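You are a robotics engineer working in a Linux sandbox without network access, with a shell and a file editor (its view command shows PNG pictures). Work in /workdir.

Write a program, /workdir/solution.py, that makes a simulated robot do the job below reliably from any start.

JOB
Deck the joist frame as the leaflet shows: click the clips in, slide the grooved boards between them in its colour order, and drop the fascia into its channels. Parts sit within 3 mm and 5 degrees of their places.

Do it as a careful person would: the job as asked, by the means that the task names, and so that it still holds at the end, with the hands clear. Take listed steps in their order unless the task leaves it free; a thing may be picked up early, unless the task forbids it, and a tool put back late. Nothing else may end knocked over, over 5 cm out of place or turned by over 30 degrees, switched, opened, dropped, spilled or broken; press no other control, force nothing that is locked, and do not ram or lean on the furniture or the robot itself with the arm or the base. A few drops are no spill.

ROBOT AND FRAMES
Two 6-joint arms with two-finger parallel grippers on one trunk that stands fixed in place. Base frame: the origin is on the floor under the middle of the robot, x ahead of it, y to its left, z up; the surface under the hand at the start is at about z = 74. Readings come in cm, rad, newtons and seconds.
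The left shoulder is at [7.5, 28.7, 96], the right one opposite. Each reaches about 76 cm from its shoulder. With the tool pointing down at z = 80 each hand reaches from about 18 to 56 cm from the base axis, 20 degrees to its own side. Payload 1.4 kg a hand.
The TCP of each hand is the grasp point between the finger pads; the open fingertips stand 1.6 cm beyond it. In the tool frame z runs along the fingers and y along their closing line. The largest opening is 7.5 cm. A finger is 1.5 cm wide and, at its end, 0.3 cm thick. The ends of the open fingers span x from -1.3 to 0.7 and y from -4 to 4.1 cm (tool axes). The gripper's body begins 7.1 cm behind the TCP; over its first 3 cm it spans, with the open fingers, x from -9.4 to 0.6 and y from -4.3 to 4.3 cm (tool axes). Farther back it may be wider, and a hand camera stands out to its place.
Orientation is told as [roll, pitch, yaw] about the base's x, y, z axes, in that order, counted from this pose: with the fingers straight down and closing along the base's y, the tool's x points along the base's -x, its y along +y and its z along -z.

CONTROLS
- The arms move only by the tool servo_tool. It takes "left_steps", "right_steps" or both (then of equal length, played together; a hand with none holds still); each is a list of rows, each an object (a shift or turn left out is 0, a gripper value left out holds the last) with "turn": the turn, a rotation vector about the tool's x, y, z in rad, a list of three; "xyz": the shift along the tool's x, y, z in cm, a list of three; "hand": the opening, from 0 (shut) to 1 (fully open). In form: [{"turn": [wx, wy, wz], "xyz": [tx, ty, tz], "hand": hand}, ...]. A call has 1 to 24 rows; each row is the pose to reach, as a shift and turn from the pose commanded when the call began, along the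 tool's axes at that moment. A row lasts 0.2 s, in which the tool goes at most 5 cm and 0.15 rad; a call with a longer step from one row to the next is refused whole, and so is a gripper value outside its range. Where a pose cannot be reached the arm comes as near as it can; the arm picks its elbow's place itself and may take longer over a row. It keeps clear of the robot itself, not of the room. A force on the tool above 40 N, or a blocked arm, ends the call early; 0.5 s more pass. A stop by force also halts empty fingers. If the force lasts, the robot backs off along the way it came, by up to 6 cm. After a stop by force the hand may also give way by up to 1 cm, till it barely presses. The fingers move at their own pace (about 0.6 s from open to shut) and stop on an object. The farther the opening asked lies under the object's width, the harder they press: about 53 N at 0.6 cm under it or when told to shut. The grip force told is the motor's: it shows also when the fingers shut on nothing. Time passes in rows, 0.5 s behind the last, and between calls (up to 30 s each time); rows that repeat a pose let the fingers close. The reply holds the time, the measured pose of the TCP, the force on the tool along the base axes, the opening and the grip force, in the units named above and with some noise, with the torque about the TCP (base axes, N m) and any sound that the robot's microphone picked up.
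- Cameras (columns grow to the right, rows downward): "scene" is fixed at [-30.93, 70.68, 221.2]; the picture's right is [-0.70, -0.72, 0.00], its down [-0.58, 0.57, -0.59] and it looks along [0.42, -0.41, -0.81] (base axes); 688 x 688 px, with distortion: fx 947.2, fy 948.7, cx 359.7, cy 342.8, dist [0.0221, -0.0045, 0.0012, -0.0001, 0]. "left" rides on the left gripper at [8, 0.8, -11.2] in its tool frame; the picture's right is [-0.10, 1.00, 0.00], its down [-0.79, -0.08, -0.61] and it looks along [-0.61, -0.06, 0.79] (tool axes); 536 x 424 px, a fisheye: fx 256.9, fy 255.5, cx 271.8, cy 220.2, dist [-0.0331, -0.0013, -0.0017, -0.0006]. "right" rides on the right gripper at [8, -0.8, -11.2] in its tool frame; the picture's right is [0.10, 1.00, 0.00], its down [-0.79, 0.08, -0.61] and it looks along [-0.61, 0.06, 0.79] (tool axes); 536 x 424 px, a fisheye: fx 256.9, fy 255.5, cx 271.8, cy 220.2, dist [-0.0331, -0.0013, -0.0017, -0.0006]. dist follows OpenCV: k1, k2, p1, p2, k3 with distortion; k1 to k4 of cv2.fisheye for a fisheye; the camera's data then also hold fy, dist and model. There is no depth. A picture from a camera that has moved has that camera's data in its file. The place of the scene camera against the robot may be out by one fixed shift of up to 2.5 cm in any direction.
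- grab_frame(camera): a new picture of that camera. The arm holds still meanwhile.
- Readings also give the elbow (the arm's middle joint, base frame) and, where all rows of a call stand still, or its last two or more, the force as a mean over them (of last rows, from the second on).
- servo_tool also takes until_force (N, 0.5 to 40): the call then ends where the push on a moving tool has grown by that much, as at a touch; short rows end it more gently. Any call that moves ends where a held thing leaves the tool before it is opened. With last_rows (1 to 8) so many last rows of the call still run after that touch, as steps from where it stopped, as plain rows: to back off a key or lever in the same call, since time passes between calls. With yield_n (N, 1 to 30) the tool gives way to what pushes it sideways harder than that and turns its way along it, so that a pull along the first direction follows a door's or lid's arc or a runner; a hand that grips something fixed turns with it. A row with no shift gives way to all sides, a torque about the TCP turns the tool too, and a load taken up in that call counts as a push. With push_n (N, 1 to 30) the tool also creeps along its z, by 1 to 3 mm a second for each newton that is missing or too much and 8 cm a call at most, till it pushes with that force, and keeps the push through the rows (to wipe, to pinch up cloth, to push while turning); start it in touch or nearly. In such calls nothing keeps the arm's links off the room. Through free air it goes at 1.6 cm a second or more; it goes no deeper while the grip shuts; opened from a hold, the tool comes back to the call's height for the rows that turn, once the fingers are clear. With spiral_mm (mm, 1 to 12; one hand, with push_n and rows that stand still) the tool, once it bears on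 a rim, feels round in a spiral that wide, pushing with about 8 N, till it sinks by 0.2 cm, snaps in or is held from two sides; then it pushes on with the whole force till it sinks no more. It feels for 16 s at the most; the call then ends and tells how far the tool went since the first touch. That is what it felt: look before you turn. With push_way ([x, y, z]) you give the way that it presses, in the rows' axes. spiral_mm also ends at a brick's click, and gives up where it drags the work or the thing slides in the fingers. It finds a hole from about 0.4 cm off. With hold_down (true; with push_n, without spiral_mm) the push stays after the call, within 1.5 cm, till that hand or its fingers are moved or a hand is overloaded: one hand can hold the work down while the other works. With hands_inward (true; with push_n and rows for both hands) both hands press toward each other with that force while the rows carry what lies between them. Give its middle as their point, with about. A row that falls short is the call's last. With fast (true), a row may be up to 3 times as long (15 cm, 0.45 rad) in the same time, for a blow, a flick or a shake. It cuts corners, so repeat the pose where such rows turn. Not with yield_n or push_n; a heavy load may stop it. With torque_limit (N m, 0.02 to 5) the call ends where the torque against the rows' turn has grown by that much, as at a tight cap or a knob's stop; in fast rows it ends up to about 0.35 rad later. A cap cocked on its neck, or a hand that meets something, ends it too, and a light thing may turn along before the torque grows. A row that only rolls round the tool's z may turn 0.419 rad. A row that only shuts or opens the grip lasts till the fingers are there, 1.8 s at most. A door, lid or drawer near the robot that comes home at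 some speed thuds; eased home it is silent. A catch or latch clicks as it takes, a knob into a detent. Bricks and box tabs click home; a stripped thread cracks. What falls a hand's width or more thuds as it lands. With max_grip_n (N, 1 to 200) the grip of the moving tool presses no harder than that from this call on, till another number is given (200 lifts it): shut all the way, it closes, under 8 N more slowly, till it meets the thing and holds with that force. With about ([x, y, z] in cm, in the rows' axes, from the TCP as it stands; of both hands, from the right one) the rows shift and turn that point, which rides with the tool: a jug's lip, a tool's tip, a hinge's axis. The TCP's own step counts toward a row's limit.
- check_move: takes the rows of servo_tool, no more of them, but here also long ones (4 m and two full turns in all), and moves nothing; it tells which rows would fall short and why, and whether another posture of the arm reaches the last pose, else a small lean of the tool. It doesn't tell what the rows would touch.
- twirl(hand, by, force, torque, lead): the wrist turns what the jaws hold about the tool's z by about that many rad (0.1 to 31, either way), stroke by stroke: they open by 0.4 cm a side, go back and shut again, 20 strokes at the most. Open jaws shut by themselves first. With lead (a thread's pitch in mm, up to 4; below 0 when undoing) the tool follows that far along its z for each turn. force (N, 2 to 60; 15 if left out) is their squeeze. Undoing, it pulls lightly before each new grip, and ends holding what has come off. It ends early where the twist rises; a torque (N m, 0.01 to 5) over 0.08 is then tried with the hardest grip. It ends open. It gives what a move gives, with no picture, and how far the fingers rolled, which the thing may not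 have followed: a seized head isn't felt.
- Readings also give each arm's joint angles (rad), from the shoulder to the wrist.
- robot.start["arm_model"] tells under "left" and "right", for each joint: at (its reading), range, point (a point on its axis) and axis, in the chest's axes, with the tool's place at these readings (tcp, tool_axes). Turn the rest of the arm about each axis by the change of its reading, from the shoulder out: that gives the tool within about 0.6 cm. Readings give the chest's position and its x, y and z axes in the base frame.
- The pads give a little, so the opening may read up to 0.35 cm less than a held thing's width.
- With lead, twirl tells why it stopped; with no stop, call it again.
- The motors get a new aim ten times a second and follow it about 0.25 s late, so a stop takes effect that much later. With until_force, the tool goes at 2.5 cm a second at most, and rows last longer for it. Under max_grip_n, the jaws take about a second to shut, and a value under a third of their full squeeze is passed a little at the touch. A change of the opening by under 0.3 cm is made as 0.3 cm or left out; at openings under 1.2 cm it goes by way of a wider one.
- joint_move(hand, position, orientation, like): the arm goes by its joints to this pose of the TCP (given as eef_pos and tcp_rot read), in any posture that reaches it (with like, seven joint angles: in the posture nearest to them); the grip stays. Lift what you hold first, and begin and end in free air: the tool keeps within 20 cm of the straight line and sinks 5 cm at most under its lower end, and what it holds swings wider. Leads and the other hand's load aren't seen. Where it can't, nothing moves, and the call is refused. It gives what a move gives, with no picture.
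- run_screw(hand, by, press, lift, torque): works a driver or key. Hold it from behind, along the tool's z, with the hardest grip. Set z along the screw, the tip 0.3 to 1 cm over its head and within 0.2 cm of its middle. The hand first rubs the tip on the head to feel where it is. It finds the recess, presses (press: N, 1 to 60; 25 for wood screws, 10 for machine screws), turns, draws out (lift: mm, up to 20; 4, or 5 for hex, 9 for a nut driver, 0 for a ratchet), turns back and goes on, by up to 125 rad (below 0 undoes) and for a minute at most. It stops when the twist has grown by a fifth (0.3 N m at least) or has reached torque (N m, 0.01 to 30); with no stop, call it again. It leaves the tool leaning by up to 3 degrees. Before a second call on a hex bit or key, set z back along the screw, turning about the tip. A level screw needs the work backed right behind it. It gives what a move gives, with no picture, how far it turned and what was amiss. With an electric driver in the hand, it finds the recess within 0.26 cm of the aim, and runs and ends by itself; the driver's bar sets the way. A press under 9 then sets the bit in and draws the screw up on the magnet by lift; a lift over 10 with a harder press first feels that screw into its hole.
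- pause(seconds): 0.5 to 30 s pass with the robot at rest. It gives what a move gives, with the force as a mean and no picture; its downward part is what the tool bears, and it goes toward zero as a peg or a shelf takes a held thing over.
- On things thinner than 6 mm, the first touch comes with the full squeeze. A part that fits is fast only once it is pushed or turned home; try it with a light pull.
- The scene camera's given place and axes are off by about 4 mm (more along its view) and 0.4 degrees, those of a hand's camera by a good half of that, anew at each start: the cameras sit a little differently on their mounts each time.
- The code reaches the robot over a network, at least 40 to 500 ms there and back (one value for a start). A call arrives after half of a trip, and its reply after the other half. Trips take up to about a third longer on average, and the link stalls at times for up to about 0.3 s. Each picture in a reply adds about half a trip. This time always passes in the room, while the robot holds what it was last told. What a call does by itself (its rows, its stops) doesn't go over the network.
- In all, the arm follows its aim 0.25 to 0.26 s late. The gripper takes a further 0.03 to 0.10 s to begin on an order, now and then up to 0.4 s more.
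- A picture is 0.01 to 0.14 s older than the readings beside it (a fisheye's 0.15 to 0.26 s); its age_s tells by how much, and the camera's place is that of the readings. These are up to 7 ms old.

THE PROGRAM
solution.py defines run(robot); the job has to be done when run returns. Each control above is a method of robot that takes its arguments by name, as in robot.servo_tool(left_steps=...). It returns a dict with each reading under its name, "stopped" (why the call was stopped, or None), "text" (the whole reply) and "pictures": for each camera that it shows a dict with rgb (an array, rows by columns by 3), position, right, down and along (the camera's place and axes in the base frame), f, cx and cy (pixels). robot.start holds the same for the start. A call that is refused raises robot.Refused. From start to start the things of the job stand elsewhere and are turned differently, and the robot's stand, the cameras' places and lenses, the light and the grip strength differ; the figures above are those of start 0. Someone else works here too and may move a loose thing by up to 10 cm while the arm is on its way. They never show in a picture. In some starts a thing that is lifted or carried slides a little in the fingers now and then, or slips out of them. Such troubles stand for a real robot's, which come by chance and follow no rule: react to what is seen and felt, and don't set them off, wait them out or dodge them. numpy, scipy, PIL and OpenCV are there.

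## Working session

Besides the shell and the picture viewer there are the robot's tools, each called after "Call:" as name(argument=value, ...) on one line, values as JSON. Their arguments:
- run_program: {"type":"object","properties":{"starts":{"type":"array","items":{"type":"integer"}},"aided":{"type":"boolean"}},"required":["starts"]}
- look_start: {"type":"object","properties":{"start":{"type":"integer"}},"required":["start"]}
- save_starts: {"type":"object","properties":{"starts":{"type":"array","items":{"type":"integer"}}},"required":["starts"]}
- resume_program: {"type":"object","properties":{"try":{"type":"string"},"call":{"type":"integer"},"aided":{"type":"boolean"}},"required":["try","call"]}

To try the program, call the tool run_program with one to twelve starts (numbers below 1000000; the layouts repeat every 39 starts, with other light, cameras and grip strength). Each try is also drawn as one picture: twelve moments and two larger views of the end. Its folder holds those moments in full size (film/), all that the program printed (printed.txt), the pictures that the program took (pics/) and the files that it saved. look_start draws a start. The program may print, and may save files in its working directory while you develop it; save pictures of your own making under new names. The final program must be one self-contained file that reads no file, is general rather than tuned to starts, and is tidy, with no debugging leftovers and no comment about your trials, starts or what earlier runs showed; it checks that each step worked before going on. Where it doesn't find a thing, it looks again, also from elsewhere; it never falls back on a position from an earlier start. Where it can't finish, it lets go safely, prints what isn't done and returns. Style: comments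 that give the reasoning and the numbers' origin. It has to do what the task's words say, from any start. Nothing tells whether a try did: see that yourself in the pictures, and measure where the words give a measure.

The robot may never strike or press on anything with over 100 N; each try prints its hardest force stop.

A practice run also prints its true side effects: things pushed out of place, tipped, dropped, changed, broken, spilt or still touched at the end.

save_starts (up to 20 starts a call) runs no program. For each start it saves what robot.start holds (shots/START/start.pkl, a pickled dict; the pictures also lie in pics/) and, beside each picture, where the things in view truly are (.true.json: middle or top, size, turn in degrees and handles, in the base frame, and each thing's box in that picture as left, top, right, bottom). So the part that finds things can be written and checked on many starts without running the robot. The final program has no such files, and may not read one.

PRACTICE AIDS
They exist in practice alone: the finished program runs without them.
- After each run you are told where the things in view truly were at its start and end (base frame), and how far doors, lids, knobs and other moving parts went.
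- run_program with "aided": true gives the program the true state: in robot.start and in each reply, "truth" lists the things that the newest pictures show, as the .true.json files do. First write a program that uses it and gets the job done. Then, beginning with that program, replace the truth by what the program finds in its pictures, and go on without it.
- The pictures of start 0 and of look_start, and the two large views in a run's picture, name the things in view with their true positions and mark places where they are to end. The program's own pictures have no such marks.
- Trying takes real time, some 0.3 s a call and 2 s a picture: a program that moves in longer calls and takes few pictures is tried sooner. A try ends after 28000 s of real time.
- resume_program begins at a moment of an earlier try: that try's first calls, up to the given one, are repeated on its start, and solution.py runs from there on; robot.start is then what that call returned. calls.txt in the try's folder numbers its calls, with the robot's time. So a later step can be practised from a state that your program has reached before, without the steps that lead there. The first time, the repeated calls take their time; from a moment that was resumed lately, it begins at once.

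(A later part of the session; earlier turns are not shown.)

```bash
cd /workdir && cat src/40_hand.py src/50_room.py
```

```text
# ---------------------------------------------------------------------------
# Arms and hands
# ---------------------------------------------------------------------------

JOINTS = [0, 1, 3, 4, 5, 6]  # the third of the seven readings is a dummy
STIFFNESS = np.array([80, 80, 80, 10, 10, 10])  # N m/rad, as the joints give under a push on the table
ELBOW = 0.6  # rad. The arm is straight at 0.25; bent this far it has 0.8 cm of reach to spare, at 0.9 rad 2.8 cm.
PLAY = np.array([0.012, 0.0, 0.025, 0.025, 0.025, 0.025])  # rad: a little over twice what friction holds each joint back


def camera_pose(picture):
    axes = np.array([picture[name] for name in ('right', 'down', 'along')]).T
    return pose(picture['position'], turned(rotvec(axes)))


class Arm:
    """The arm's kinematics, from the model that the robot gives at the start."""

    def __init__(self, start, side):
        model = start['arm_model'][side]
        chest = pose(start['chest position'], np.array(start['chest axes']).T)
        self.home = np.array(model['at'])[JOINTS]
        self.axes = np.array(model['axis'])[JOINTS] @ chest[:3, :3].T
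        self.axes /= norm(self.axes, axis=1, keepdims=True)
        self.pivots = apply(chest, np.array(model['point'])[JOINTS])
        self.limits = np.array(model['range'])[JOINTS].T
        self.tool = chest @ pose(model['tcp'], turned(rotvec(np.array(model['tool_axes']).T)))

    def forward(self, joints):
        """Tool pose and its Jacobian."""
        T, axes, pivots = np.eye(4), [], []
        for axis, pivot, R in zip(self.axes, self.pivots, turned(self.axes * (joints - self.home)[:, None])):
            axes.append(T[:3, :3] @ axis)
            pivots.append(apply(T, pivot))
            T = T @ pose(pivot - R @ pivot, R)
        T = T @ self.tool
        return T, np.vstack([np.cross(axes, T[:3, 3] - pivots).T, np.transpose(axes)])

    def solve(self, target, joints=None):
        """Joint angles for a tool pose, or None if it is out of reach."""
        joints = self.home if joints is None else joints
        scale = np.array([1, 1, 1, 20, 20, 20.0])  # a radian counts like the hand's length
        for _ in range(40):
            T, J = self.forward(joints)
            miss = np.r_[target[:3, 3] - T[:3, 3], rotvec(target[:3, :3] @ T[:3, :3].T)] * scale
            if norm(miss) < 0.005:
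                return joints
            J = J * scale[:, None]
            step = J.T @ np.linalg.solve(J @ J.T + 0.2 * np.eye(6), miss)
            joints = np.clip(joints + step * min(1, 0.4 / np.abs(step).max()), *self.limits)
        return None

    def allows(self, joints, elbow):
        """A solution with the elbow still bent by that much (rad) and no joint at its stop."""
        return joints is not None and joints[2] > elbow and \
            np.all(joints > self.limits[0] + 0.06) and np.all(joints < self.limits[1] - 0.06)


class Hand:
    """One hand. Poses given to it are true ones: `offset` and `twist` turn readings into them."""

    def __init__(self, robot, side):
        self.robot, self.side = robot, side
        self.mirror = 1 if side == 'right' else -1
        self.arm = Arm(robot.start, side)
        self.offset, self.twist = np.zeros(3), np.eye(3)
        self.table_colour = np.array([140.0, 128.0, 110.0])  # a first guess: the room's light is warm
        self.load = None  # the width of what it holds
        self.cargo = np.zeros((0, 3))  # points on that, if it is long (tool axes)
        self.note(robot.start)
        self.aim = self.reading
        self.first_picture = robot.start['pictures'][side]
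        self.mount = self.given_mount = inv(self.reading) @ camera_pose(self.first_picture)

    def note(self, reply):
        R = Rotation.from_euler('xyz', reply[self.side + '_tcp_rot']).as_matrix() @ DOWN
        self.reading = pose(reply[self.side + '_eef_pos'], R)
        self.joints = np.array(reply[self.side + '_joint angles'])[JOINTS]
        self.force = np.array(reply[self.side + '_wrist_force'])
        self.gap = reply[self.side + '_finger_gap']
        self.reply = reply

    @property
    def pose(self):
        return self.as_true(self.reading)

    @property
    def camera(self):
        return self.pose @ self.mount

    def as_true(self, T):
        return pose(T[:3, 3] + self.offset, self.twist @ T[:3, :3])

    def as_read(self, T):
        return pose(T[:3, 3] - self.offset, self.twist.T @ T[:3, :3])

    def correct(self, true_camera, reading=None):
        """Take over where a picture showed the camera to be (at an earlier reading, if given)."""
        T, reading = true_camera @ inv(self.mount), self.reading if reading is None else reading
        self.offset = T[:3, 3] - reading[:3, 3]
        self.twist = turned(rotvec(T[:3, :3] @ reading[:3, :3].T))

    def reaches(self, T, elbow=ELBOW):
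        return self.arm.allows(self.arm.solve(self.as_read(T)), elbow)

    def strain(self, T):
        """What a pose costs: infinite out of reach, and something where the arm is stretched or its wrist wound up."""
        joints = self.arm.solve(self.as_read(T))
        if not self.arm.allows(joints, ELBOW):
            return np.inf
        spare = min((joints - self.arm.limits[0]).min(), (self.arm.limits[1] - joints).min())
        return 5 * max(0, 1.1 - joints[2]) + 25 * max(0, 0.85 - joints[2]) + 10 * max(0, 0.25 - spare)

    def off_body(self, T, gap):
        """Least distance of the hand and its load from the robot's body, which the robot judges by the readings."""
        balls = hand_hull(self.mirror, gap)
        if self.load:
            balls = np.vstack([balls, np.pad(self.cargo, ((0, 0), (0, 1)))])
        return min((distance_to_box(apply(self.as_read(T), balls[:, :3]), np.eye(4), box) - balls[:, 3]).min() for box in ROBOT_BOXES)

    def drawn_in(self, T):
        """The pose, drawn towards the shoulder until the elbow is well bent."""
        inward = (self.arm.pivots[0] - T[:3, 3]) * (1, 1, 0)
        steps = (pose(inward / norm(inward) * step) @ T for step in range(8))
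        return next((step for step in steps if self.reaches(step, 0.75)), T)

    def detour(self, start, end):
        """Poses to pass on the way, if a straight line would run a joint into its stop: those of a move by the joints."""
        first, last = (self.arm.solve(self.as_read(T)) for T in (start, end))
        joints, parts = first, np.arange(1, 6) / 6
        for part in parts:
            if joints is not None:
                joints = self.arm.solve(self.as_read(between(start, end, part)), joints)
                joints = joints if self.arm.allows(joints, 0.3) else None
        if first is None or last is None or (joints is not None and np.abs(joints - last).max() < 1):
            return []
        vias = [self.as_true(self.arm.forward(first + part * (last - first))[0]) for part in parts]
        print('   DETOUR')  #DBG
        return [pose((*T[:2, 3], between(start, end, part)[2, 3]), T[:3, :3]) for T, part in zip(vias, parts)]

    def crossing(self, start, end):
        """Poses to pass between these two. A long load that turns close by would hit the robot, so it is taken further out."""
        for out in range(0, 16, 2):
            way = [shift(out) @ start, *self.detour(shift(out) @ start, shift(out) @ end), shift(out) @ end]
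            if all(self.off_body(between(a, b, part), self.gap) > 0 for a, b in zip(way, way[1:]) for part in np.arange(1, 8) / 8):
                if out: print('   OUT', out)  #DBG
                return way if out else way[1:-1]
        return self.detour(start, end)

    def told(self, words):
        return words in self.reply['text']

    def send(self, aims, gap=None, **options):
        """One call through these commanded poses; tells whether it ran to its end."""
        rows = []
        for aim in aims:
            step = inv(self.aim) @ aim
            rows.append({'xyz': step[:3, 3].tolist(), 'turn': rotvec(step).tolist()})
            if gap is not None:
                rows[-1]['hand'] = gap / FULL_GAP
        self.note(self.robot.servo_tool(**{self.side + '_steps': rows}, **options))
        # A call that is cut short leaves the command where the tool stands.
        whole = not self.reply['stopped'] and not self.told('out of reach') and not self.told('now the measured')
        self.aim = aims[-1] if whole else self.reading
        extra = [t for t in self.reply['text'].split('\n') if not t.startswith(('left_', 'right_', 'time_s', 'chest', 'left joints', 'right joints'))]  #DBG
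        print(f"   {self.side[0]} t={self.reply['time_s']} n={len(rows)} at {self.pose[:3, 3]} lag {self.reading[:3, 3] - aims[-1][:3, 3]} F {self.force} gap {self.gap}/{self.reply[self.side + '_gripper_force']:.0f} { {k: v for k, v in options.items() if k != 'push_way'} or ''} {extra or ''}")  #DBG
        if self.told('heard') and not self.told('heard: snap'): print('!', self.reply['time_s'], [t for t in extra if 'heard' in t])  #DBG
        if self.told('out of reach'):  # the arm is still swinging from its sudden halt
            self.note({**self.robot.pause(seconds=1.0), 'text': self.reply['text'], 'stopped': self.reply['stopped']})
            self.aim = self.reading
        if self.load and self.gap < 0.55 * self.load:
            self.load = None
            raise Slip(f'what the {self.side} hand held has slipped out')
        return whole

    def follow(self, aims, gap=None, pace=4.5, rest=1, **options):
        """Go through commanded poses in straight lines at up to `pace` cm a row, then rest some rows.

        The arms are springy and would swing on after a sudden stop, so each leg is eased in and out.
        """
        rows, last = [], self.aim
        for aim in aims:
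            way, turn = aim[:3, 3] - last[:3, 3], rotvec(aim[:3, :3] @ last[:3, :3].T)
            count = int(np.ceil(np.pi / 2 * max(norm(way) / pace, norm(turn) / 0.14, 1e-6)))
            rows += [between(last, aim, part) for part in (1 - np.cos(np.pi * np.arange(1, count + 1) / count)) / 2]
            last = aim
        rows += [last] * rest
        calls = np.array_split(np.arange(len(rows)), (len(rows) + 23) // 24)
        return all(self.send(rows[call[0]:call[-1] + 1], gap, **options) for call in calls)

    def move(self, *targets, **options):
        return self.follow([self.as_read(T) for T in targets], **options)

    def miss(self, target, point):
        """Shift and turn that would bring `point` (tool axes) to where it is with the tool at the target."""
        return ((target - self.pose) @ point)[:3, 3], rotvec(target[:3, :3] @ self.pose[:3, :3].T)

    def aimed_off(self, target, point, askew):
        """The command plus what the tool misses. A turn under `askew` (rad) would only be lost in the wrist's friction."""
        way, turn = self.miss(target, point)
        turn = turned(turn * (norm(turn) >= askew))
        return pose(self.aim[:3, 3] + way - (turn - np.eye(3)) @ self.pose[:3, :3] @ point[:3, 3], turn @ self.aim[:3, :3])

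    def settle(self, target, within=0.1, tries=3, above=0.15, askew=0.015, point=shift()):
        """Joint friction leaves the tool some millimetres off its command, so aim off by what is missing.

        It is content with `point` `within` this distance sideways, up to `above` too high or low, and `askew`.
        """
        for attempt in range(tries + 1):
            way, turn = self.miss(target, point)
            if norm(way[:2]) < within and abs(way[2]) < above and norm(turn) < askew:
                return True
            # Friction accounts for a centimetre; a tool that lags more is up against something.
            blocked = attempt and norm(self.aim[:3, 3] - self.reading[:3, 3]) > 1.8
            if attempt == tries or blocked or not self.follow([self.aimed_off(target, point, askew)], pace=1.5):
                return False

    def come_down(self, aim):
        """Reach a command from above, with each joint already turning the way that it turns to go further down.

        Friction then holds every joint back alike each time, and the tool goes on down without swerving.
        """
        joints = self.arm.solve(aim, self.joints)
        if joints is None:
            raise Setback(f'the {self.side} arm does not reach that far')
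        rates = np.linalg.solve(self.arm.forward(joints)[1], (0, 0, -1, 0, 0, 0))
        run_up = shift(z=2.5) @ self.arm.forward(joints - np.where(rates > -0.001, PLAY, -PLAY))[0]
        self.follow([shift(z=1.5) @ self.aim, run_up, run_up, aim], pace=1.2, rest=2)

    def press(self, point, force):
        """Push straight down through a point (tool axes) until the force has grown by this much.

        The wrist is far softer than the shoulder, so a command that just sinks would push askew.
        Instead each joint is told to turn as far as the load, and half as much again, would bend it.
        """
        before, joints = self.aim, self.arm.solve(self.aim, self.joints)
        joints = self.joints if joints is None else joints
        T, J = self.arm.forward(joints)
        push = (0, 0, -1.5 * force)
        bend = J.T @ np.r_[push, np.cross(T[:3, :3] @ point, push)] / 100 / STIFFNESS
        steps = [inv(T) @ self.arm.forward(joints + bend * row / 24)[0] for row in range(1, 25)]
        whole = self.send([before @ step for step in steps], until_force=force)
        sounds = self.reply['text']
        if whole:
            self.follow([before])
        return sounds

    def slide(self, way, **options):
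        """Shift the command by this much along the base's axes."""
        return self.follow([pose(way) @ self.aim], **options)

    def grip(self, gap):
        self.load = None
        self.send([self.aim] * 3, gap)

    def view(self, picture, gap):
        """A picture of this hand's camera with the hand's own parts masked."""
        view, to_camera = View(picture, self.table_colour), inv(self.mount)
        for side, lines in finger_lines(self.mirror, gap):
            for part in (slice(0, 2), slice(1, None)):
                view.cover(apply(to_camera, np.vstack([line[part] for line in lines])))
            root = ((-5, 0.6), side * (gap / 2 + np.array([0.25, 2.4])), (-7.5, -5))
            view.cover(apply(to_camera, corners(root)))
        # The rack and the body behind it, in slices, since the fisheye bends their edge.
        for y in np.arange(-4.8, 4, 1.6):
            view.cover(apply(to_camera, corners(((0, 0.7), (y, y + 1.6), (-14, -6.5)))))
        return view

    def look(self, masked=True):
        """A picture taken at rest: it is a quarter of a second old, so a swinging hand would be misplaced."""
        for _ in range(3):
            picture = self.robot.grab_frame(camera=self.side)['pictures'][self.side]
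            moved = norm((self.reading @ self.given_mount)[:3, 3] - picture['position'])
            if moved < 0.22:
                break
            print('   swinging', moved)  #DBG
            self.note(self.robot.pause(seconds=0.5))
        view = self.view(picture, self.gap) if masked else View(picture, self.table_colour)
< truncated lines 279-301 >
... 1.0])
# Tool poses (x, y, z, lean) of the left hand from which its camera overlooks the table; the right
# hand's are their mirror images. An idle hand waits further out, so that the other can reach across the middle.
LOOKOUTS = [(31, 27, 102, 22), (25, 27, 102, 0), (36, 10, 102, 22), (38, 40, 100, 25), (26, 8, 102, 0), (28, 22, 90, -15)]
ASIDE = (28, 45, 102, 15)
# The fascia, 7.5 cm high, is the tallest thing on the table; fingers and load pass 2.5 cm over it.
CLEAR = TABLE + 10
TABLE_TOP = ((-30, 24), (-52, 41), (-8, 6))  # in frame axes; what lies further off belongs to other work


class Room:
    """Both hands and all that they have seen. The frame is screwed down, so it anchors every pose."""

    def __init__(self, robot):
        self.left, self.right = self.hands = Hand(robot, 'left'), Hand(robot, 'right')
        self.frame = None
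        self.holder = Thing('clip holder', (10, 16, 2), WOOD, (-0.05, 0.19, 0.33))
        self.fascia = Thing('fascia', (25.6, 1.6, 7.5), LIGHT, (0.55, 0.0, 0.0))
        self.grey = Thing('grey board', BOARD, WARM, (-0.05, 0.06, 0.09), spread=0.05)
        self.beige = Thing('beige board', BOARD, WOOD, (0.15, 0.18, 0.37))
        self.red = Thing('red board', BOARD, RED, (-0.8, 0.65, 0.28), spread=0.18)
        self.loose = [self.fascia, self.red, self.holder, self.beige, self.grey]  # the plainest to see first
        self.seats = list(HOLDER_SEATS)   # of the holder, with a clip in them
        self.parked = []                  # slots in which a clip stands loose
        self.clicked = []                 # slots in which a clip is home
        self.laid = {}                    # lanes with a board, and how far it is from home

    def other(self, hand):
        return self.left if hand is self.right else self.right

    # -- getting about ------------------------------------------------------

    def clearance(self, hand, T, gap, but=()):
        """Least distance of the hand in this pose from the things on the table and the robot's body."""
        balls = hand_hull(hand.mirror, gap)
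        boxes = [(self.frame, LEAFLET_BOX)]
        boxes += [(self.frame, box) for box in FRAME_BOXES if 'frame' not in but]
        boxes += [(thing.T, box) for thing in self.loose if thing.T is not None and thing not in but
                  for box in [thing.box] + thing.solids]
        centres = apply(T, balls[:, :3])
        return min(hand.off_body(T, gap), *((distance_to_box(centres, place, box) - balls[:, 3]).min() for place, box in boxes))

    def in_sight(self, hand, T, thing, place):
        """How much of the outline of a thing at this place the others leave in sight of a hand at T."""
        points, eye = apply(place, thing.shape().points), (T @ hand.mount)[:3, 3]
        hidden = [behind(apply(inv(other), points), apply(inv(other), eye), [grown(box, 0.6)]) for other, box in self.obstacles(thing)]
        return 1 - np.any(hidden, 0).mean()

    def travel(self, hand, target, gap=None, height=CLEAR + 2):
        """Up to `height` (of the TCP), across, and down to the target; the other hand makes way first."""
        other = self.other(hand)
        aside = self.lookout(other, ASIDE)
        if norm(other.pose[:3, 3] - aside[:3, 3]) > 4:
            self.go(other, aside)
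        self.go(hand, target, gap, height)

    def go(self, hand, target, gap=None, height=CLEAR + 2):
        way = [target]
        if norm(hand.pose[:2, 3] - target[:2, 3]) > 3 or norm(rotvec(inv(hand.pose) @ target)) > 0.5:
            up, over = (hand.drawn_in(shift(z=height - T[2, 3]) @ T) if T[2, 3] < height else None for T in (hand.pose, target))
            way = [up, *hand.crossing(hand.pose if up is None else up, target if over is None else over), over, target]
            way = [T for T in way if T is not None]
        if not hand.move(*way, gap=gap, rest=2) and (hand.reply['stopped'] or norm((hand.pose - target)[:3]) > 1.5):
            raise Setback(f'the {hand.side} arm was stopped on its way')
        # In free air the tool is within a centimetre of its true command, whatever a press has left over.
        if norm(hand.aim[:3, 3] - hand.reading[:3, 3]) > 1.0:
            hand.aim = hand.reading

    def lookout(self, hand, where=LOOKOUTS[0]):
        x, y, z, lean = where
        return tool_at((x, -hand.mirror * y, z), lean)

    def withdraw(self, gap=None):
        """Both hands to their lookouts. The one that reaches further across goes first, or the other would bar its way."""
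        for hand in sorted(self.hands, key=lambda hand: -hand.mirror * hand.pose[1, 3]):
            if norm((hand.pose - self.lookout(hand))[:3]) > 1.2:
                self.go(hand, self.lookout(hand))
            if gap is not None and abs(hand.gap - gap) > 0.5 and not hand.load:
                hand.grip(gap)

    # -- the frame ----------------------------------------------------------

    def fittings(self, but=None):
        """Boxes round the clips and boards on the frame, `but` the board in this lane."""
        solids = [box for slot in self.parked + self.clicked for box in clip_solids(*slot)]
        return solids + [laid_box(lane, short, 0 if short < HOME else 0.2) for lane, short in self.laid.items() if lane != but]

    def frame_edges(self, camera):
        """Boards that are home hide much of the frame, but serve in its stead: their tops are brighter than their sides."""
        eye, edges = (inv(self.frame) @ camera)[:3, 3], []
        for (tail, nose), sides, (_, top) in (laid_box(lane, 0) for lane, short in self.laid.items() if short < HOME):
            edges += [((tail, y, top), (nose, y, top), (0, -out, 0), 16) for y, out in zip(sides, (-1, 1)) if out * (eye[1] - y) > 3]
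            if tail - eye[0] > 3:
                edges.append(((tail, sides[0] + 0.5, top), (tail, sides[1] - 0.5, top), (1, 0, 0), 6))
        return frame_shape(self.fittings(), edges)

    def spot_frame(self, hand, view):
        """The frame's pose before the camera, or None. The wrist may be tilted by 6 degrees from its reading."""
        shape, guesses = frame_shape(), []
        for roll in (-4, 0, 4):
            for pitch in (-4, 0, 4):
                camera = pose(hand.camera[:3, 3], (spin(roll, pitch) @ hand.camera)[:3, :3])
                merit, T = sweep(view, camera, TABLE + FRAME_HEIGHT, shape, np.arange(-9, 10, 3))[0]
                guesses.append((merit, inv(camera) @ T))
        guesses.sort(key=lambda guess: -guess[0])
        fit = max((search(view, shape, T, (1.5, 1.5, 1.5, 3, 3, 3), 8) for _, T in guesses[:4]), key=Fit.hits)
        print('spot frame', fit.share, fit.count)  #DBG
        return fit.T if fit.share > 0.75 and fit.count > 150 else None

    def sight_frame(self, hand, view):
        """Correct the hand's pose by the frame in its picture; tells whether the frame showed."""
        shape, fits = self.frame_edges(hand.camera), []
        for camera, starts in ((hand.camera, 1), (hand.camera, 8), (hand.reading @ hand.mount, 16)):
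            fits.append(search(view, shape, inv(camera) @ self.frame, (1, 1, 1, 3, 3, 3), starts=starts))
            if fits[-1].share > 0.85:
                break
        fit = max(fits, key=Fit.hits)
        good = fit.share > 0.7 and fit.count > 40
        if good:
            hand.correct(self.frame @ inv(fit.T))
        print(f'   frame {fit.share:.2f}/{fit.count} {"" if good else "BAD "}offset {hand.offset} twist {np.degrees(rotvec(hand.twist))}')  #DBG
        return good

    def survey(self):
        """Calibrate both cameras and anchor the frame."""
        sightings = []
        for hand in self.hands:
            self.go(hand, self.lookout(hand), FULL_GAP)
        for hand in self.hands:
            calibrated = False
            for where in LOOKOUTS:
                if where != LOOKOUTS[0]:
                    self.travel(hand, self.lookout(hand, where))
                calibrated = calibrated or hand.calibrate()
                view = hand.look()
                seen = self.spot_frame(hand, view)
                if calibrated and seen is not None:
                    sightings.append((hand, view, inv(seen), hand.reading))
                    break
            else:
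                raise Setback(f'the {hand.side} camera does not find the joist frame')
        # A hand's position reads far better than its turn, so the line between the hands gives the frame's heading.
        in_frame = np.array([(camera @ inv(hand.mount))[:2, 3] for hand, _, camera, _ in sightings])
        as_read = np.array([reading[:2, 3] for *_, reading in sightings])
        self.frame = spin(yaw=np.angle(complex(*(as_read[0] - as_read[1])) / complex(*(in_frame[0] - in_frame[1])), True))
        self.frame[:3, 3] = (*(as_read.mean(0) - self.frame[:2, :2] @ in_frame.mean(0)), TABLE + FRAME_HEIGHT)
        print('frame', show(self.frame))  #DBG
        for hand, view, camera, reading in sightings:
            camera = self.frame @ camera
            hand.correct(camera, reading)
            # The commonest hue before the frame and beside it is the bare table's.
            top, seen = view.from_above(view.colour, camera, TABLE)
            off = np.abs(GRID - self.frame[:2, 3] + (4, 0))
            cells = top[seen & (off[..., 0] < 20) & (off[..., 1] < 36) & ((off[..., 0] > 13) | (off[..., 1] > 16))]
            hues = shade(cells)[:, 1:]
            alike = max((norm(hues - hue, axis=1) < 0.06 for hue in hues[::50]), key=np.sum)
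            balance = np.median(cells[alike], 0) / MID
            hand.table_colour = hand.table_colour * balance
            view.colour /= balance
            print('table', hand.table_colour, alike.mean())  #DBG
        # The boards lie to the left of the frame, holder and fascia to its right.
        for hand, view, camera, _ in sightings[::-1]:
            self.spot(view, self.frame @ camera, [t for t in self.loose if (t.size == BOARD) == (hand is self.left)])

    # -- loose things -------------------------------------------------------

    def obstacles(self, thing):
        """Poses and boxes of the frame and the other loose things."""
        return [(self.frame, box) for box in FRAME_BOXES] + \
               [(other.T, other.box) for other in self.loose if other is not thing and other.T is not None]

    def spot(self, view, camera, things):
        """Look all over one picture for these things."""
        self.holder.solids = [box for seat in self.seats for box in clip_solids(*seat)]
        free = view.free
        for thing in things:
            # What stands higher than its top hides it, and what is nearly as high could be taken for it.
            view.free = free.copy()
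            for T, (x, y, (low, high)) in self.obstacles(thing):
                low = max(low, thing.height - 0.6 - T[2, 3])
                if low < high:
                    view.cover(apply(inv(camera) @ T, corners((x, y, (low, high)))), 1)
            shape, likeness = thing.shape(), thing.likeness(view.colour).astype(np.float32)
            fits = [refine(view, thing.shape(inv(camera) @ T), inv(camera) @ T, (1, 1, 0.3, 1, 1, 4), (8, 6, 4, 3, 2, 2))
                    for _, T in sweep(view, camera, thing.height, shape, np.arange(-90, 90, 4), likeness, 4)]
            fits = [fit for fit in fits if distance_to_box((camera @ fit.T)[:3, 3], self.frame, TABLE_TOP) == 0 and
                    thing.shows(view, fit)]
            if fits:
                thing.rest_at(camera @ max(fits, key=Fit.hits).T)
                print('spotted', thing.name, show(thing.T))  #DBG
        view.free = free

    def review(self):
        """Somebody else works here too: see from the lookouts whether the loose things are still where they were."""
        self.withdraw(FULL_GAP)
        views = [(hand, hand.look()) for hand in self.hands]
        views = [(hand.camera, view) for hand, view in views if self.sight_frame(hand, view)]
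        for thing in self.loose:
            shares = []
            for camera, view in views if thing.T is not None else []:
                view.blocks = [(inv(camera) @ T, [box]) for T, box in self.obstacles(thing)]
                fit = search(view, thing.shape(inv(camera) @ thing.T), inv(camera) @ thing.T, (0.5, 0.5, 0.2, 1, 1, 2), 6)
                if fit.count > 0.5 * len(thing.shape().points):
                    shares.append(fit.share)
            print('   review', thing.name, np.array(shares))  #DBG
            if shares and max(shares) < 0.55:
                thing.T = None
        for camera, view in views:
            view.blocks = []
            self.spot(view, camera, [thing for thing in self.loose if thing.T is None])

    def find(self, thing):
        """Go from lookout to lookout until the thing is seen."""
        hands = self.hands if thing.size == BOARD else self.hands[::-1]
        for hand, where in itertools.product(hands, LOOKOUTS):
            if thing.T is not None:
                return
            self.travel(hand, self.lookout(hand, where), FULL_GAP)
            view = hand.look()
            self.sight_frame(hand, view)
            self.spot(view, hand.camera, [thing])
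        if thing.T is None:
            raise Setback(f'the {thing.name} is nowhere to be seen')

    def sight(self, hand, thing):
        """From close by: update where the thing lies, and the hand's tilt and height by it."""
        view, narrow = hand.look(), thing is self.fascia
        if narrow:
            self.sight_frame(hand, view)
        guess, before = inv(hand.camera) @ thing.T, thing.T
        view.blocks = [(inv(hand.camera) @ T, [grown(box, 0.3)]) for T, box in self.obstacles(thing)]
        for starts in (1, 8):
            fit = search(view, thing.shape(guess), guess, (1, 1, 0.4, 2, 1, 4) if narrow else (1, 1, 0.7, 2, 2, 4), starts=starts)
            if fit.share > 0.85:
                break
        if thing.groove and 0.5 < fit.share < 0.8:  # its grain can drown the faint edges of the grey one
            second = track(view, thing, fit.T, (0.3, 0.3, 0.3, 1, 1, 1.5))
            fit = second if second.share > 0.78 else fit
        moved = inv(guess) @ fit.T
        print(f'   {thing.name} {fit.share:.2f}/{fit.count} moved', show(moved))  #DBG
        if fit.count < 0.3 * len(thing.shape().points) or fit.share < (0.6 if narrow else 0.72):
            thing.T = None
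            raise Setback(f'the {thing.name} is not where it was')
        if narrow:
            # Seen end on, it tells little but its heading and its place between the fingers.
            thing.T = thing.T @ shift(y=moved[1, 3]) @ spin(yaw=heading(moved))
        else:
            hand.correct(levelled(hand.camera, fit.T, thing.height))
            thing.rest_at(hand.camera @ fit.T)
        print('   at', show(thing.T), 'twist', np.degrees(rotvec(hand.twist)))  #DBG
        if norm((thing.T - before)[:2, 3]) > 2.5:
            raise Setback(f'the {thing.name} has been moved')
```

```bash
cd /workdir && cat src/60_clips.py src/65_watch.py src/70_porter.py
```

```text
# ---------------------------------------------------------------------------
# Clips
# ---------------------------------------------------------------------------

FINGERTIP = shift(0.6, 0, 1.6)  # its corner on the camera's side, the lowest point of a leaning finger
# The fingertips pinch the fin just above the wings, which end 1.34 cm up, and a little before its middle.
CLIP_GRIP, CLIP_GAP = (-0.35, 0, 1.5), 1.7
CLIP_LEANS = range(10, 55, 5)
SLOTS = [(x, y) for x in (JOIST_X, -JOIST_X) for y in SLOT_YS]  # the leaflet's order: far joist first
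# The tenon has about a millimetre of play, as much as the arm's aim strays. After two misses, aim off by that.
AIMS_OFF = [(0, 0), (0, 0), (0, 0.1), (0, -0.1), (0.12, 0), (-0.12, 0)]


def clip_grasp(place, lean, above=0.0):
    return place @ shift(z=above) @ tool_at(CLIP_GRIP, lean) @ inv(FINGERTIP)


def between_pads(T):
    """A held thing's pose in tool axes as the pads leave it: centred, and turned about the closing line only."""
    return shift(T[0, 3], 0, T[2, 3]) @ spin(pitch=np.degrees(np.arctan2(T[0, 2], T[2, 2])))


def facing_away(T):
    """Of a symmetric thing's two headings, the one that points away from the robot."""
    return T @ spin(yaw=180) if T[0, 0] < 0 else T


class Clipper:
    """Takes clips from the holder by their fins and clicks them into the joists."""

    def __init__(self, room):
        self.room = room
        self.hand = self.held = self.origin = self.target = None
        self.failures = []  # (hand, slot) for each clip that did not click

    def slot_pose(self, slot):
        return self.room.frame @ shift(*slot)

    def seat_pose(self, seat):
        return facing_away(self.room.holder.T @ shift(*seat))

    def grips(self, place, on):
        """The (hand, lean) pairs that can stand over this place `on` holder or frame and at it, with what each costs."""
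        room, costs = self.room, {}
        for hand, lean in itertools.product(room.hands, CLIP_LEANS):
            low = clip_grasp(place, lean)
            if room.clearance(hand, low, CLIP_GAP, [on]) > 1.2 and hand.reaches(low) and hand.reaches(shift(z=3.5) @ low) and \
                    (on == 'frame' or room.in_sight(hand, shift(z=1.5) @ low, on, on.T) > 0.75):
                # Much lean flattens the camera's view, a stretched arm is soft, and far across it crowds the other.
                costs[hand, lean] = abs(lean - 28) / 10 + hand.strain(low) + 0.1 * max(0, hand.mirror * place[1, 3] - 5)
        return costs

    def route(self, slot):
        """The next hop (source, hand, lean, target) of a clip on its way to this slot.

        Where no hand reaches both ends, the clip is first stood loose in a free slot, there to be taken anew.
        """
        room = self.room
        free = {s: self.grips(self.slot_pose(s), 'frame') for s in SLOTS if s not in room.clicked}
        for hand, spot in self.failures:
            free[spot] = {grip: cost + 4 * (grip[0] is hand) for grip, cost in free[spot].items()}
        if room.parked:
            sources = {('slot', s): free[s] for s in room.parked}
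        else:
            room.find(room.holder)
            sources = {('seat', s): self.grips(self.seat_pose(s), room.holder) for s in room.seats}

        def hops(first, second):
            return [(first[grip] + second[grip], grip) for grip in first if grip in second]

        options = []
        for source, grips in sources.items():
            options += [(cost, source, *grip, slot) for cost, grip in hops(grips, free[slot])]
            for relay in free:
                onward = [cost for cost, _ in hops(free[relay], free[slot])]
                if relay != slot and relay not in room.parked and onward:
                    extra = min(onward) + (5 if relay[0] == slot[0] else 9)
                    options += [(cost + extra, source, *grip, relay) for cost, grip in hops(grips, free[relay])]
        if not options:
            raise Setback('no hand can bring a clip to its slot')
        return min(options, key=lambda option: option[0])[1:]

    def take(self, source, hand, lean):
        """Pull a clip out of the holder or a slot, and note its pose in tool axes."""
        room, (kind, spot) = self.room, source

        def place():
            return self.seat_pose(spot) if kind == 'seat' else self.slot_pose(spot) @ shift(z=0.1)

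        def sight():
            if kind == 'seat':
                room.sight(hand, room.holder)
            elif not room.sight_frame(hand, hand.look()):
                raise Setback('the frame does not show')

        room.travel(hand, hand.drawn_in(clip_grasp(place(), lean, 5 if kind == 'seat' else 4)), CLIP_GAP)
        sight()
        # Line up 0.8 cm over the fin's top, then come down astride it.
        for _ in range(2):
            hand.settle(clip_grasp(place(), lean, 1.8), 0.15, above=0.3)
            sight()
            if norm((clip_grasp(place(), lean) - hand.pose)[:2, 3]) < 0.25:
                break
        hand.settle(clip_grasp(place(), lean), 0.25, 3, 0.2)
        print('  grasp off', show(inv(place()) @ hand.pose @ FINGERTIP))  #DBG
        hand.grip(0)
        if not 0.35 < hand.gap < 0.9:
            self.let_go(hand)
            raise Setback('the fingers missed the fin')
        self.hand, self.held, self.origin = hand, between_pads(inv(hand.pose) @ place()), hand.pose
        print('  held', show(self.held), 'tip', show(inv(self.held) @ FINGERTIP))  #DBG
        hand.load, hand.cargo = hand.gap, np.zeros((0, 3))
        (room.seats if kind == 'seat' else room.parked).remove(spot)
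        room.holder.solids = [box for seat in room.seats for box in clip_solids(*seat)]
        hand.slide(3 * UP, pace=0.9, rest=0)

    def let_go(self, hand):
        hand.grip(CLIP_GAP)
        hand.slide(3 * UP - hand.pose[:3, 2], pace=1.5)

    def sight_held(self, place):
        """Picture of frame and held clip: corrects the hand and the clip's pose in it, and gives that from this place."""
        hand = self.hand
        view, guess = hand.look(), inv(hand.mount) @ self.held
        fit = refine(view, silhouette(view, guess, CLIP_PARTS), guess, (0.12, 0.03, 0.12, 0.5, 2, 0.5), (5, 3, 2, 2))
        print(f'   clip {fit.share:.2f}/{fit.count} moved {show(inv(guess) @ fit.T)}')  #DBG
        if fit.share > 0.6:
            self.held = hand.mount @ fit.T
        view.cover(apply(inv(hand.mount) @ self.held, corners(CLIP_BOX)), 2)
        if not self.room.sight_frame(hand, view):
            raise Setback('the frame does not show')
        return self.offset(place)

    def offset(self, place):
        print('  clip at', show(inv(place) @ self.hand.pose @ self.held))  #DBG
        return (inv(place) @ self.hand.pose @ self.held)[:3, 3]

    def set(self, slot, click):
        """Stand the held clip in a slot, and push it home if it is to stay there."""
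        room, hand = self.room, self.hand
        room.travel(hand, hand.drawn_in(self.slot_pose(slot) @ shift(z=4.5) @ inv(self.held)), height=CLEAR + 4)
        self.sight_held(self.slot_pose(slot))
        hover = shift(z=CLIP_TENON + 0.45) @ inv(self.held)
        aim = hand.aimed_off(self.slot_pose(slot) @ hover, self.held, 0)
        for aim_off in AIMS_OFF:
            place = self.slot_pose(slot) @ shift(*aim_off)
            for _ in range(4):
                hand.come_down(aim)
                off = self.sight_held(place)
                aim = hand.aimed_off(place @ shift(z=CLIP_TENON + 0.45) @ inv(self.held), self.held, 0.02)
                if norm(off[:2] / (0.12, 0.09)) < 1 and off[2] < CLIP_TENON + 0.9:
                    break
            # Unclicked, the clip stands 0.2 cm high. On the rim, this command makes a push of about 5 N.
            hand.slide(-(off[2] + 0.1) * UP, pace=0.5)
            if self.offset(place)[2] < 0.7:
                break
            print('! rim')  #DBG
            hand.slide(2.5 * UP, pace=1, rest=0)
        else:
            raise Setback('the clip does not find its slot')
        snapped = False
        for force in (22, 30):  # it takes 15 to 18 N
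            if click and not snapped:
                snapped = 'snap' in hand.press(self.held[:3, 3], force)
        (room.clicked if snapped else room.parked).append(slot)
        self.let_go(hand)

    def fit(self, slot):
        for _ in range(4):
            if not (self.hand and self.hand.load):
                source, hand, lean, self.target = self.route(slot)
                print('HOP', source, hand.side, lean, self.target)  #DBG
                self.take(source, hand, lean)
            if not self.hand.reaches(self.slot_pose(self.target) @ shift(z=2) @ inv(self.held), 0.5):
                free = [s for s in SLOTS if s not in self.room.clicked + self.room.parked]
                self.target = min(free, key=lambda s: self.hand.strain(self.slot_pose(s) @ shift(z=2) @ inv(self.held)))
            self.set(self.target, self.target == slot)
            if slot in self.room.clicked:
                self.failures = []
                return
            if self.target == slot:
                self.failures.append((self.hand, slot))
        raise Setback('the clip does not click')

    def put_back(self):
        if self.hand and self.hand.load:
            self.room.travel(self.hand, shift(z=4) @ self.origin, height=CLEAR + 4)
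            self.hand.settle(shift(z=1) @ self.origin)
            self.let_go(self.hand)


# ---------------------------------------------------------------------------
# One hand watches the other's work
# ---------------------------------------------------------------------------

WATCH_GAP = 1.5  # nearly shut, the watcher's fingers hide least
# Tool poses from which to watch: frame x, distance to the work's side, height over the frame, lean, turn to the work.
POSTS = list(itertools.product(range(-22, 3, 4), (15, 19, 23), (13, 17, 21), (20, 35), (0, 20, 40, 60)))
# How far a held thing may be from where the readings put it (cm and degrees): after a short move, and after a
# long one or a slide in the fingers.
NARROW, WIDE = (0.15, 0.2, 0.2, 0.5, 1, 0.7), (0.5, 0.5, 0.6, 1, 2.5, 1.5)


class Watcher:
    """The idle hand's camera. The working hand's own is blind to the far end of a long part, and cannot tell
    where it is to a millimetre; part and frame in one picture from the side do.
    """

    def __init__(self, room, worker, thing):
        self.room, self.worker, self.hand, self.thing = room, worker, room.other(worker), thing
        self.post = None

    def blocks(self, camera, tool, gap, lane=None):
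        return [(inv(camera) @ tool, hand_boxes(gap)),
                (inv(camera) @ self.room.frame, self.room.fittings(lane) + FRAME_SOLIDS)]

    def choose_post(self, places, tools, gap):
        """Find the post with the best sight of the thing at these places, well clear of the worker at these tool poses."""
        room, hand, thing = self.room, self.hand, self.thing
        view = hand.view(hand.first_picture, WATCH_GAP)
        side = (inv(room.frame) @ places[0])[1, 3]
        rated = []
        for x, y, z, lean, yaw in POSTS:
            T = room.frame @ tool_at((x, side - hand.mirror * y, z), lean, hand.mirror * yaw)
            camera, merit = T @ hand.mount, np.inf
            if not view.sees(view.project(apply(inv(camera), [place[:3, 3] for place in places]))).any():
                continue
            view.blocks = []
            frame = room.frame_edges(camera).outline(view, inv(camera) @ room.frame)[2].sum()
            for place, tool in zip(places, tools):
                view.blocks = self.blocks(camera, tool, gap)
                before = inv(camera) @ place
                seen = view.shows(apply(before, box_outline(thing.size, before).points)).mean()
                ends = view.shows(apply(before, corners(thing.box))).reshape(2, 4).any(1).mean()
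                # Accuracy goes with what is in sight, both ends above all, and with nearness; a flat view blurs the top.
                way = (camera - place)[:3, 3]
                merit = min(merit, seen * ends * np.sqrt(frame) * min(way[2] / norm(way), 0.7) / norm(way))
            rated.append((merit, T))
        for merit, T in sorted(rated, key=lambda post: -post[0]):
            own = np.vstack([apply(T, corners(box)) for box in hand_boxes(WATCH_GAP)])
            apart = min(min(distance_to_box(own, tool, box).min() for box in hand_boxes(gap)) for tool in tools)
            apart = min([apart] + [distance_to_box(apply(tool, corners(box)), T, mine).min()
                                   for tool in tools for box in hand_boxes(gap) for mine in hand_boxes(WATCH_GAP)])
            if apart > 4 and hand.strain(T) < 1.5 and room.clearance(hand, T, WATCH_GAP) > 2.5:
                print(f'POST {merit:.3f} apart {apart:.1f}', (inv(room.frame) @ T)[:3, 3] - (0, side, 0), 'lean', round(np.degrees(np.arccos(-T[2, 2]))), 'yaw', round(heading(T @ pose(R=DOWN))))  #DBG
                self.post = T
                return
        raise Setback(f'the {hand.side} hand finds no place to watch from')

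    def take_post(self, load=None):
        """Go to the post and fix its pose by the frame, once: the work will hide most of that. `load` is the thing's pose."""
        room, hand = self.room, self.hand
        room.go(hand, self.post, WATCH_GAP)
        view = hand.look()
        view.blocks = self.blocks(hand.camera, self.worker.pose, self.worker.gap)[:1]
        if load is not None:
            view.blocks.append((inv(hand.camera) @ load, [grown(self.thing.box, 0.8)]))
        if not room.sight_frame(hand, view):
            raise Setback('the frame does not show')

    def measure(self, guess, slacks, lane=None):
        """The thing's pose, or None if it is not about there."""
        room, hand, thing = self.room, self.hand, self.thing
        view = hand.look()
        view.blocks, fits = self.blocks(hand.camera, self.worker.pose, self.worker.gap, lane), []
        for slack in slacks:
            fits.append(track(view, thing, inv(hand.camera) @ guess, slack))
            print(f'   watch {fits[-1].share:.2f}/{fits[-1].count} off {show(inv(guess) @ hand.camera @ fits[-1].T)}')  #DBG
        # Each wider slack has to explain the picture clearly better.
        fit = fits[np.argmax([fit.hits() * 0.93 ** k for k, fit in enumerate(fits)])]
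        LOG[-1].update(held=fit.T, size=thing.size, blocks=view.blocks, camera=hand.camera, guess=guess, slack=slack, frame=room.frame, fittings=room.fittings(), name=thing.name)  #DBG
        return hand.camera @ fit.T if fit.share > 0.6 and fit.count > 30 else None


# ---------------------------------------------------------------------------
# Picking up and setting down the long parts
# ---------------------------------------------------------------------------

# The table round the frame, less 3 cm at its edges, and the strip before the frame that the boards are fed along.
BENCH = ((-25.5, 12.5), (-46, 37), (-FRAME_HEIGHT, 0))
FEED_STRIP = ((-25, -10), (-9.2, 9.2), (-FRAME_HEIGHT, 5))
SPOTS = [shift(x, y, -FRAME_HEIGHT) @ spin(yaw=yaw)
         for x in range(-24, 12, 3) for y in range(-42, 37, 3) for yaw in range(0, 180, 30)]
DRAG_GAP = 2.0


def grasp(behind, depth, lean):
    """Tool pose in a long thing's axes: across its width, with the fingertips this deep under its top."""
    return tool_at((-behind, 0, -depth), lean) @ inv(FINGERTIP)


class Porter:
    """Brings a board or the fascia into a hand that can also do what comes next with it.

    `grasps` are (cost, tool pose in the thing's axes); a way is a hand and the index of a grasp.
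    """

    def __init__(self, room, thing, grasps):
        self.room, self.thing, self.grasps = room, thing, grasps
        self.gap = thing.size[1] + 1.3
        self.barred = []  # (hand, tool pose) that the arm fell short of
        self.all_ways = [(hand, k) for hand in room.hands for k in range(len(grasps))]
        self.hand = self.held = self.origin = self.watcher = None

    def ways(self, places, among=None, flips=(0, 180), but=()):
        """The ways that can hold the thing in all these places and lift it off the first: {way: (cost, flip)}."""
        found = {}
        for hand, k in self.all_ways if among is None else among:
            cost, tool = self.grasps[k]
            for flip in flips:
                tools = [place @ spin(yaw=flip) @ tool for place in places]
                tools.append(shift(z=4) @ tools[0])
                if any(other is hand and norm((T - tools[0])[:3, 3]) < 3 and norm(rotvec(inv(T) @ tools[0])) < 0.3
                       for other, T in self.barred):
                    continue
                strain = 0
                for T in tools:
                    strain += hand.strain(T) / len(tools)
                    if strain == np.inf:
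                        break
                else:
                    spare = min(self.room.clearance(hand, T, self.gap, (self.thing, *but)) for T in tools)
                    if spare > 0.4 and (but or self.room.in_sight(hand, shift(z=3) @ tools[0], self.thing, places[0]) > 0.6):
                        found[hand, k] = min(found.get((hand, k), (np.inf,)), (cost + strain + 3 * max(0, 2 - spare), flip))
        return found

    def room_round(self, spot, keep_clear=()):
        """How far the thing, lying there, is from all else; 0 if it is off the table."""
        room = self.room
        outline = apply(spot, self.thing.shape().points) * (1, 1, 0) + (0, 0, TABLE + 1)
        if distance_to_box(outline, room.frame, BENCH).max() > 0:
            return 0
        return min(distance_to_box(outline, T, box).min() for T, box in room.obstacles(self.thing) + [(room.frame, box) for box in keep_clear])

    def relocate(self, onward, keep_clear=()):
        """Move the thing to a spot nearby with 2.5 cm of room all round, from which one of the `onward` ways can take it with ease."""
        thing, options = self.thing, []
        here = self.ways([thing.T])
        spots = [self.room.frame @ shift(z=thing.size[2]) @ spot for spot in SPOTS] if here else []
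        for extra, spot in sorted(((0.15 * norm((spot - thing.T)[:2, 3]), spot) for spot in spots), key=lambda pair: pair[0]):
            if len(options) > 400 or (options and extra > min(option[0] for option in options) - 1):
                break
            if self.room_round(spot, keep_clear) < 2.5:
                continue
            after = [cost + onward[way][0] - min(onward.values())[0] for way, (cost, _) in self.ways([spot], onward).items()]
            for way, (cost, flip) in self.ways([spot], here).items() if after else ():
                turn = norm(rotvec(inv(thing.T) @ spot @ spin(yaw=flip - here[way][1])))
                options.append((extra + turn + min(after) + cost + here[way][0] - min(here.values())[0], way, spot @ spin(yaw=flip)))
        if not options:
            return self.drag()
        _, way, spot = min(options, key=lambda option: option[0])
        print('RELOCATE', self.thing.name, way[0].side, way[1], _, show(inv(self.room.frame) @ spot))  #DBG
        self.pick(way, here[way][1])
        self.put(spot)

    def drag(self):
        """Where the fingers cannot get astride a board, their tips draw it out by its top."""
        room, thing, options = self.room, self.thing, []
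        tools = [(hand, tool_at(thing.T[:3, 3], lean, yaw) @ shift(-0.26, 0, -1.79))
                 for hand in room.hands for lean in (30, 15, 0, -15, -25) for yaw in (-60, -30, 0, 30, 60)]

        def cost(hand, T):
            spare = room.clearance(hand, T, DRAG_GAP, [thing])
            return hand.strain(T) + max(0, 2 - spare) if spare > 0.3 else np.inf

        tools = [(cost(hand, T) + cost(hand, shift(z=3) @ T), hand, T) for hand, T in tools if thing.size == BOARD]
        tools = [tool for tool in tools if tool[0] < np.inf]
        for length, angle in itertools.product((4, 6, 9) if tools else (), np.radians(range(0, 360, 30))):
            way = length * np.array([np.cos(angle), np.sin(angle), 0])
            rooms = [self.room_round(pose(part * way) @ thing.T) for part in (0, 0.25, 0.5, 0.75, 1)]
            if rooms[-1] > 1.5 and min(rooms) > min(rooms[0], 1) - 0.1:
                after = min(self.ways([pose(way) @ thing.T]).values(), default=(np.inf,))[0]
                options += [(after + 0.15 * length + first + cost(hand, pose(way) @ T), hand, T, way) for first, hand, T in tools]
        total, hand, tool, way = min(options, key=lambda option: option[0], default=(np.inf, None, None, None))
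        if total == np.inf:
            raise Setback(f'no hand can move the {thing.name} to a better place')
        print('DRAG', hand.side, total, show(tool @ pose(R=DOWN)), way)  #DBG
        tool = inv(thing.T) @ tool
        room.travel(hand, shift(z=3) @ thing.T @ tool, DRAG_GAP)
        room.sight(hand, thing)
        hand.settle(shift(z=1) @ thing.T @ tool, 0.3, 2, 0.3)
        # A command 1.2 cm too deep presses with 3 to 7 N, several times the board's weight.
        hand.slide(((thing.T @ tool - hand.pose)[2, 3] - 1.2) * UP, pace=0.8)
        hand.slide(way, pace=0.8)
        hand.slide(((pose(way) @ thing.T @ tool - hand.pose)[:3, 3]) * (1, 1, 0), pace=0.8)
        hand.slide(6 * UP, pace=1.5)
        thing.T = None

    def fetch(self, onward):
        """Pick the thing up in one of the `onward` ways, if need be after moving it; gives that way's flip."""
        for _ in range(3):
            self.room.find(self.thing)
            here = self.ways([self.thing.T], onward)
            if here:
                way = min(here, key=lambda way: here[way][0] + onward[way][0])
                print('FETCH', self.thing.name, way[0].side, way[1], here[way], onward[way])  #DBG
                self.pick(way, here[way][1])
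                return onward[way][1]
            self.relocate(onward)
        raise Setback(f'the {self.thing.name} lies out of reach')

    def pick(self, way, flip):
        room, thing = self.room, self.thing
        hand, tool = way[0], self.grasps[way[1]][1]
        thing.T = thing.T @ spin(yaw=flip)
        astride = -(tool @ FINGERTIP)[2, 3]
        room.travel(hand, hand.drawn_in(shift(z=astride + 4) @ thing.T @ tool), self.gap)
        room.sight(hand, thing)
        # Line up 1 cm over its top, then come down astride it.
        for _ in range(2):
            hand.settle(shift(z=astride + 1) @ thing.T @ tool, 0.15, above=0.4)
            room.sight(hand, thing)
            if norm((thing.T @ tool - hand.pose)[:2, 3]) < 0.3:
                break
        hand.settle(thing.T @ tool, 0.3, 2, 0.25)
        if norm((thing.T @ tool - hand.pose)[:3, 3]) > 0.9:
            if hand.told('out of reach'):
                self.barred.append((hand, thing.T @ tool))
            hand.slide(5 * UP, pace=1.5)
            raise Setback(f'the fingers do not get astride the {thing.name}')
        held = inv(hand.pose) @ thing.T
        print('  grasp off', show(inv(held) @ inv(tool)))  #DBG
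        hand.grip(0)
        self.hand, self.held, self.origin = hand, between_pads(held), thing.T
        thing.T = None
        if abs(hand.gap - thing.size[1]) > 0.6:
            self.let_go()
            raise Setback(f'the fingers missed the {thing.name}')
        hand.load, hand.cargo = thing.size[1], apply(self.held, corners(thing.box))
        hand.slide(3 * UP, pace=1.2, rest=0)

    def tool(self, place):
        """Where the tool is when the held thing is at this place."""
        return place @ inv(self.held)

    def place(self):
        return self.hand.pose @ self.held

    def shifted(self, x=0.0, y=0.0, z=0.0):
        """The hand's command, shifted along the frame's axes."""
        return pose(self.room.frame[:3, :3] @ (x, y, z)) @ self.hand.aim

    def post_watcher(self, places):
        self.watcher = Watcher(self.room, self.hand, self.thing)
        self.watcher.choose_post(places, [self.tool(place) for place in places], self.gap)
        self.watcher.take_post(self.place())

    def watch(self, slacks=(NARROW, WIDE), lane=None):
        """Have the watcher measure the held thing; that also takes up the hand's error and any slide in the fingers."""
        T = self.watcher.measure(self.place(), slacks, lane)
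        if T is None:
            raise Setback(f'the {self.thing.name} does not show in the fingers')
        self.held = inv(self.hand.pose) @ T

    def carry(self, place):
        """Bring the held thing here, with its underside passing 3 cm over all else."""
        hand = self.hand
        hang = self.tool(place)[2, 3] - place[2, 3] + self.thing.size[2]
        self.room.travel(hand, hand.drawn_in(self.tool(place)), height=CLEAR + 0.5 + hang)

    def put(self, spot):
        self.carry(shift(z=3) @ spot)
        self.hand.settle(self.tool(shift(z=1) @ spot), 0.4, 2, 0.3)
        # The arm hangs back by half a centimetre; a command 0.8 cm too deep sets the thing down with about 1 N.
        self.hand.slide((spot[2, 3] - (self.hand.pose @ self.held)[2, 3] - 0.8) * UP, pace=0.6)
        print('  put', show(inv(spot) @ self.hand.pose @ self.held))  #DBG
        self.thing.rest_at(self.hand.pose @ self.held)
        self.let_go()

    def let_go(self):
        self.hand.grip(self.gap)
        self.hand.slide(5 * UP, pace=1.5)

    def unload(self):
        """After a setback: put what is still in the hand back where it came from."""
        if self.hand and self.hand.load:
            self.put(self.origin)
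```

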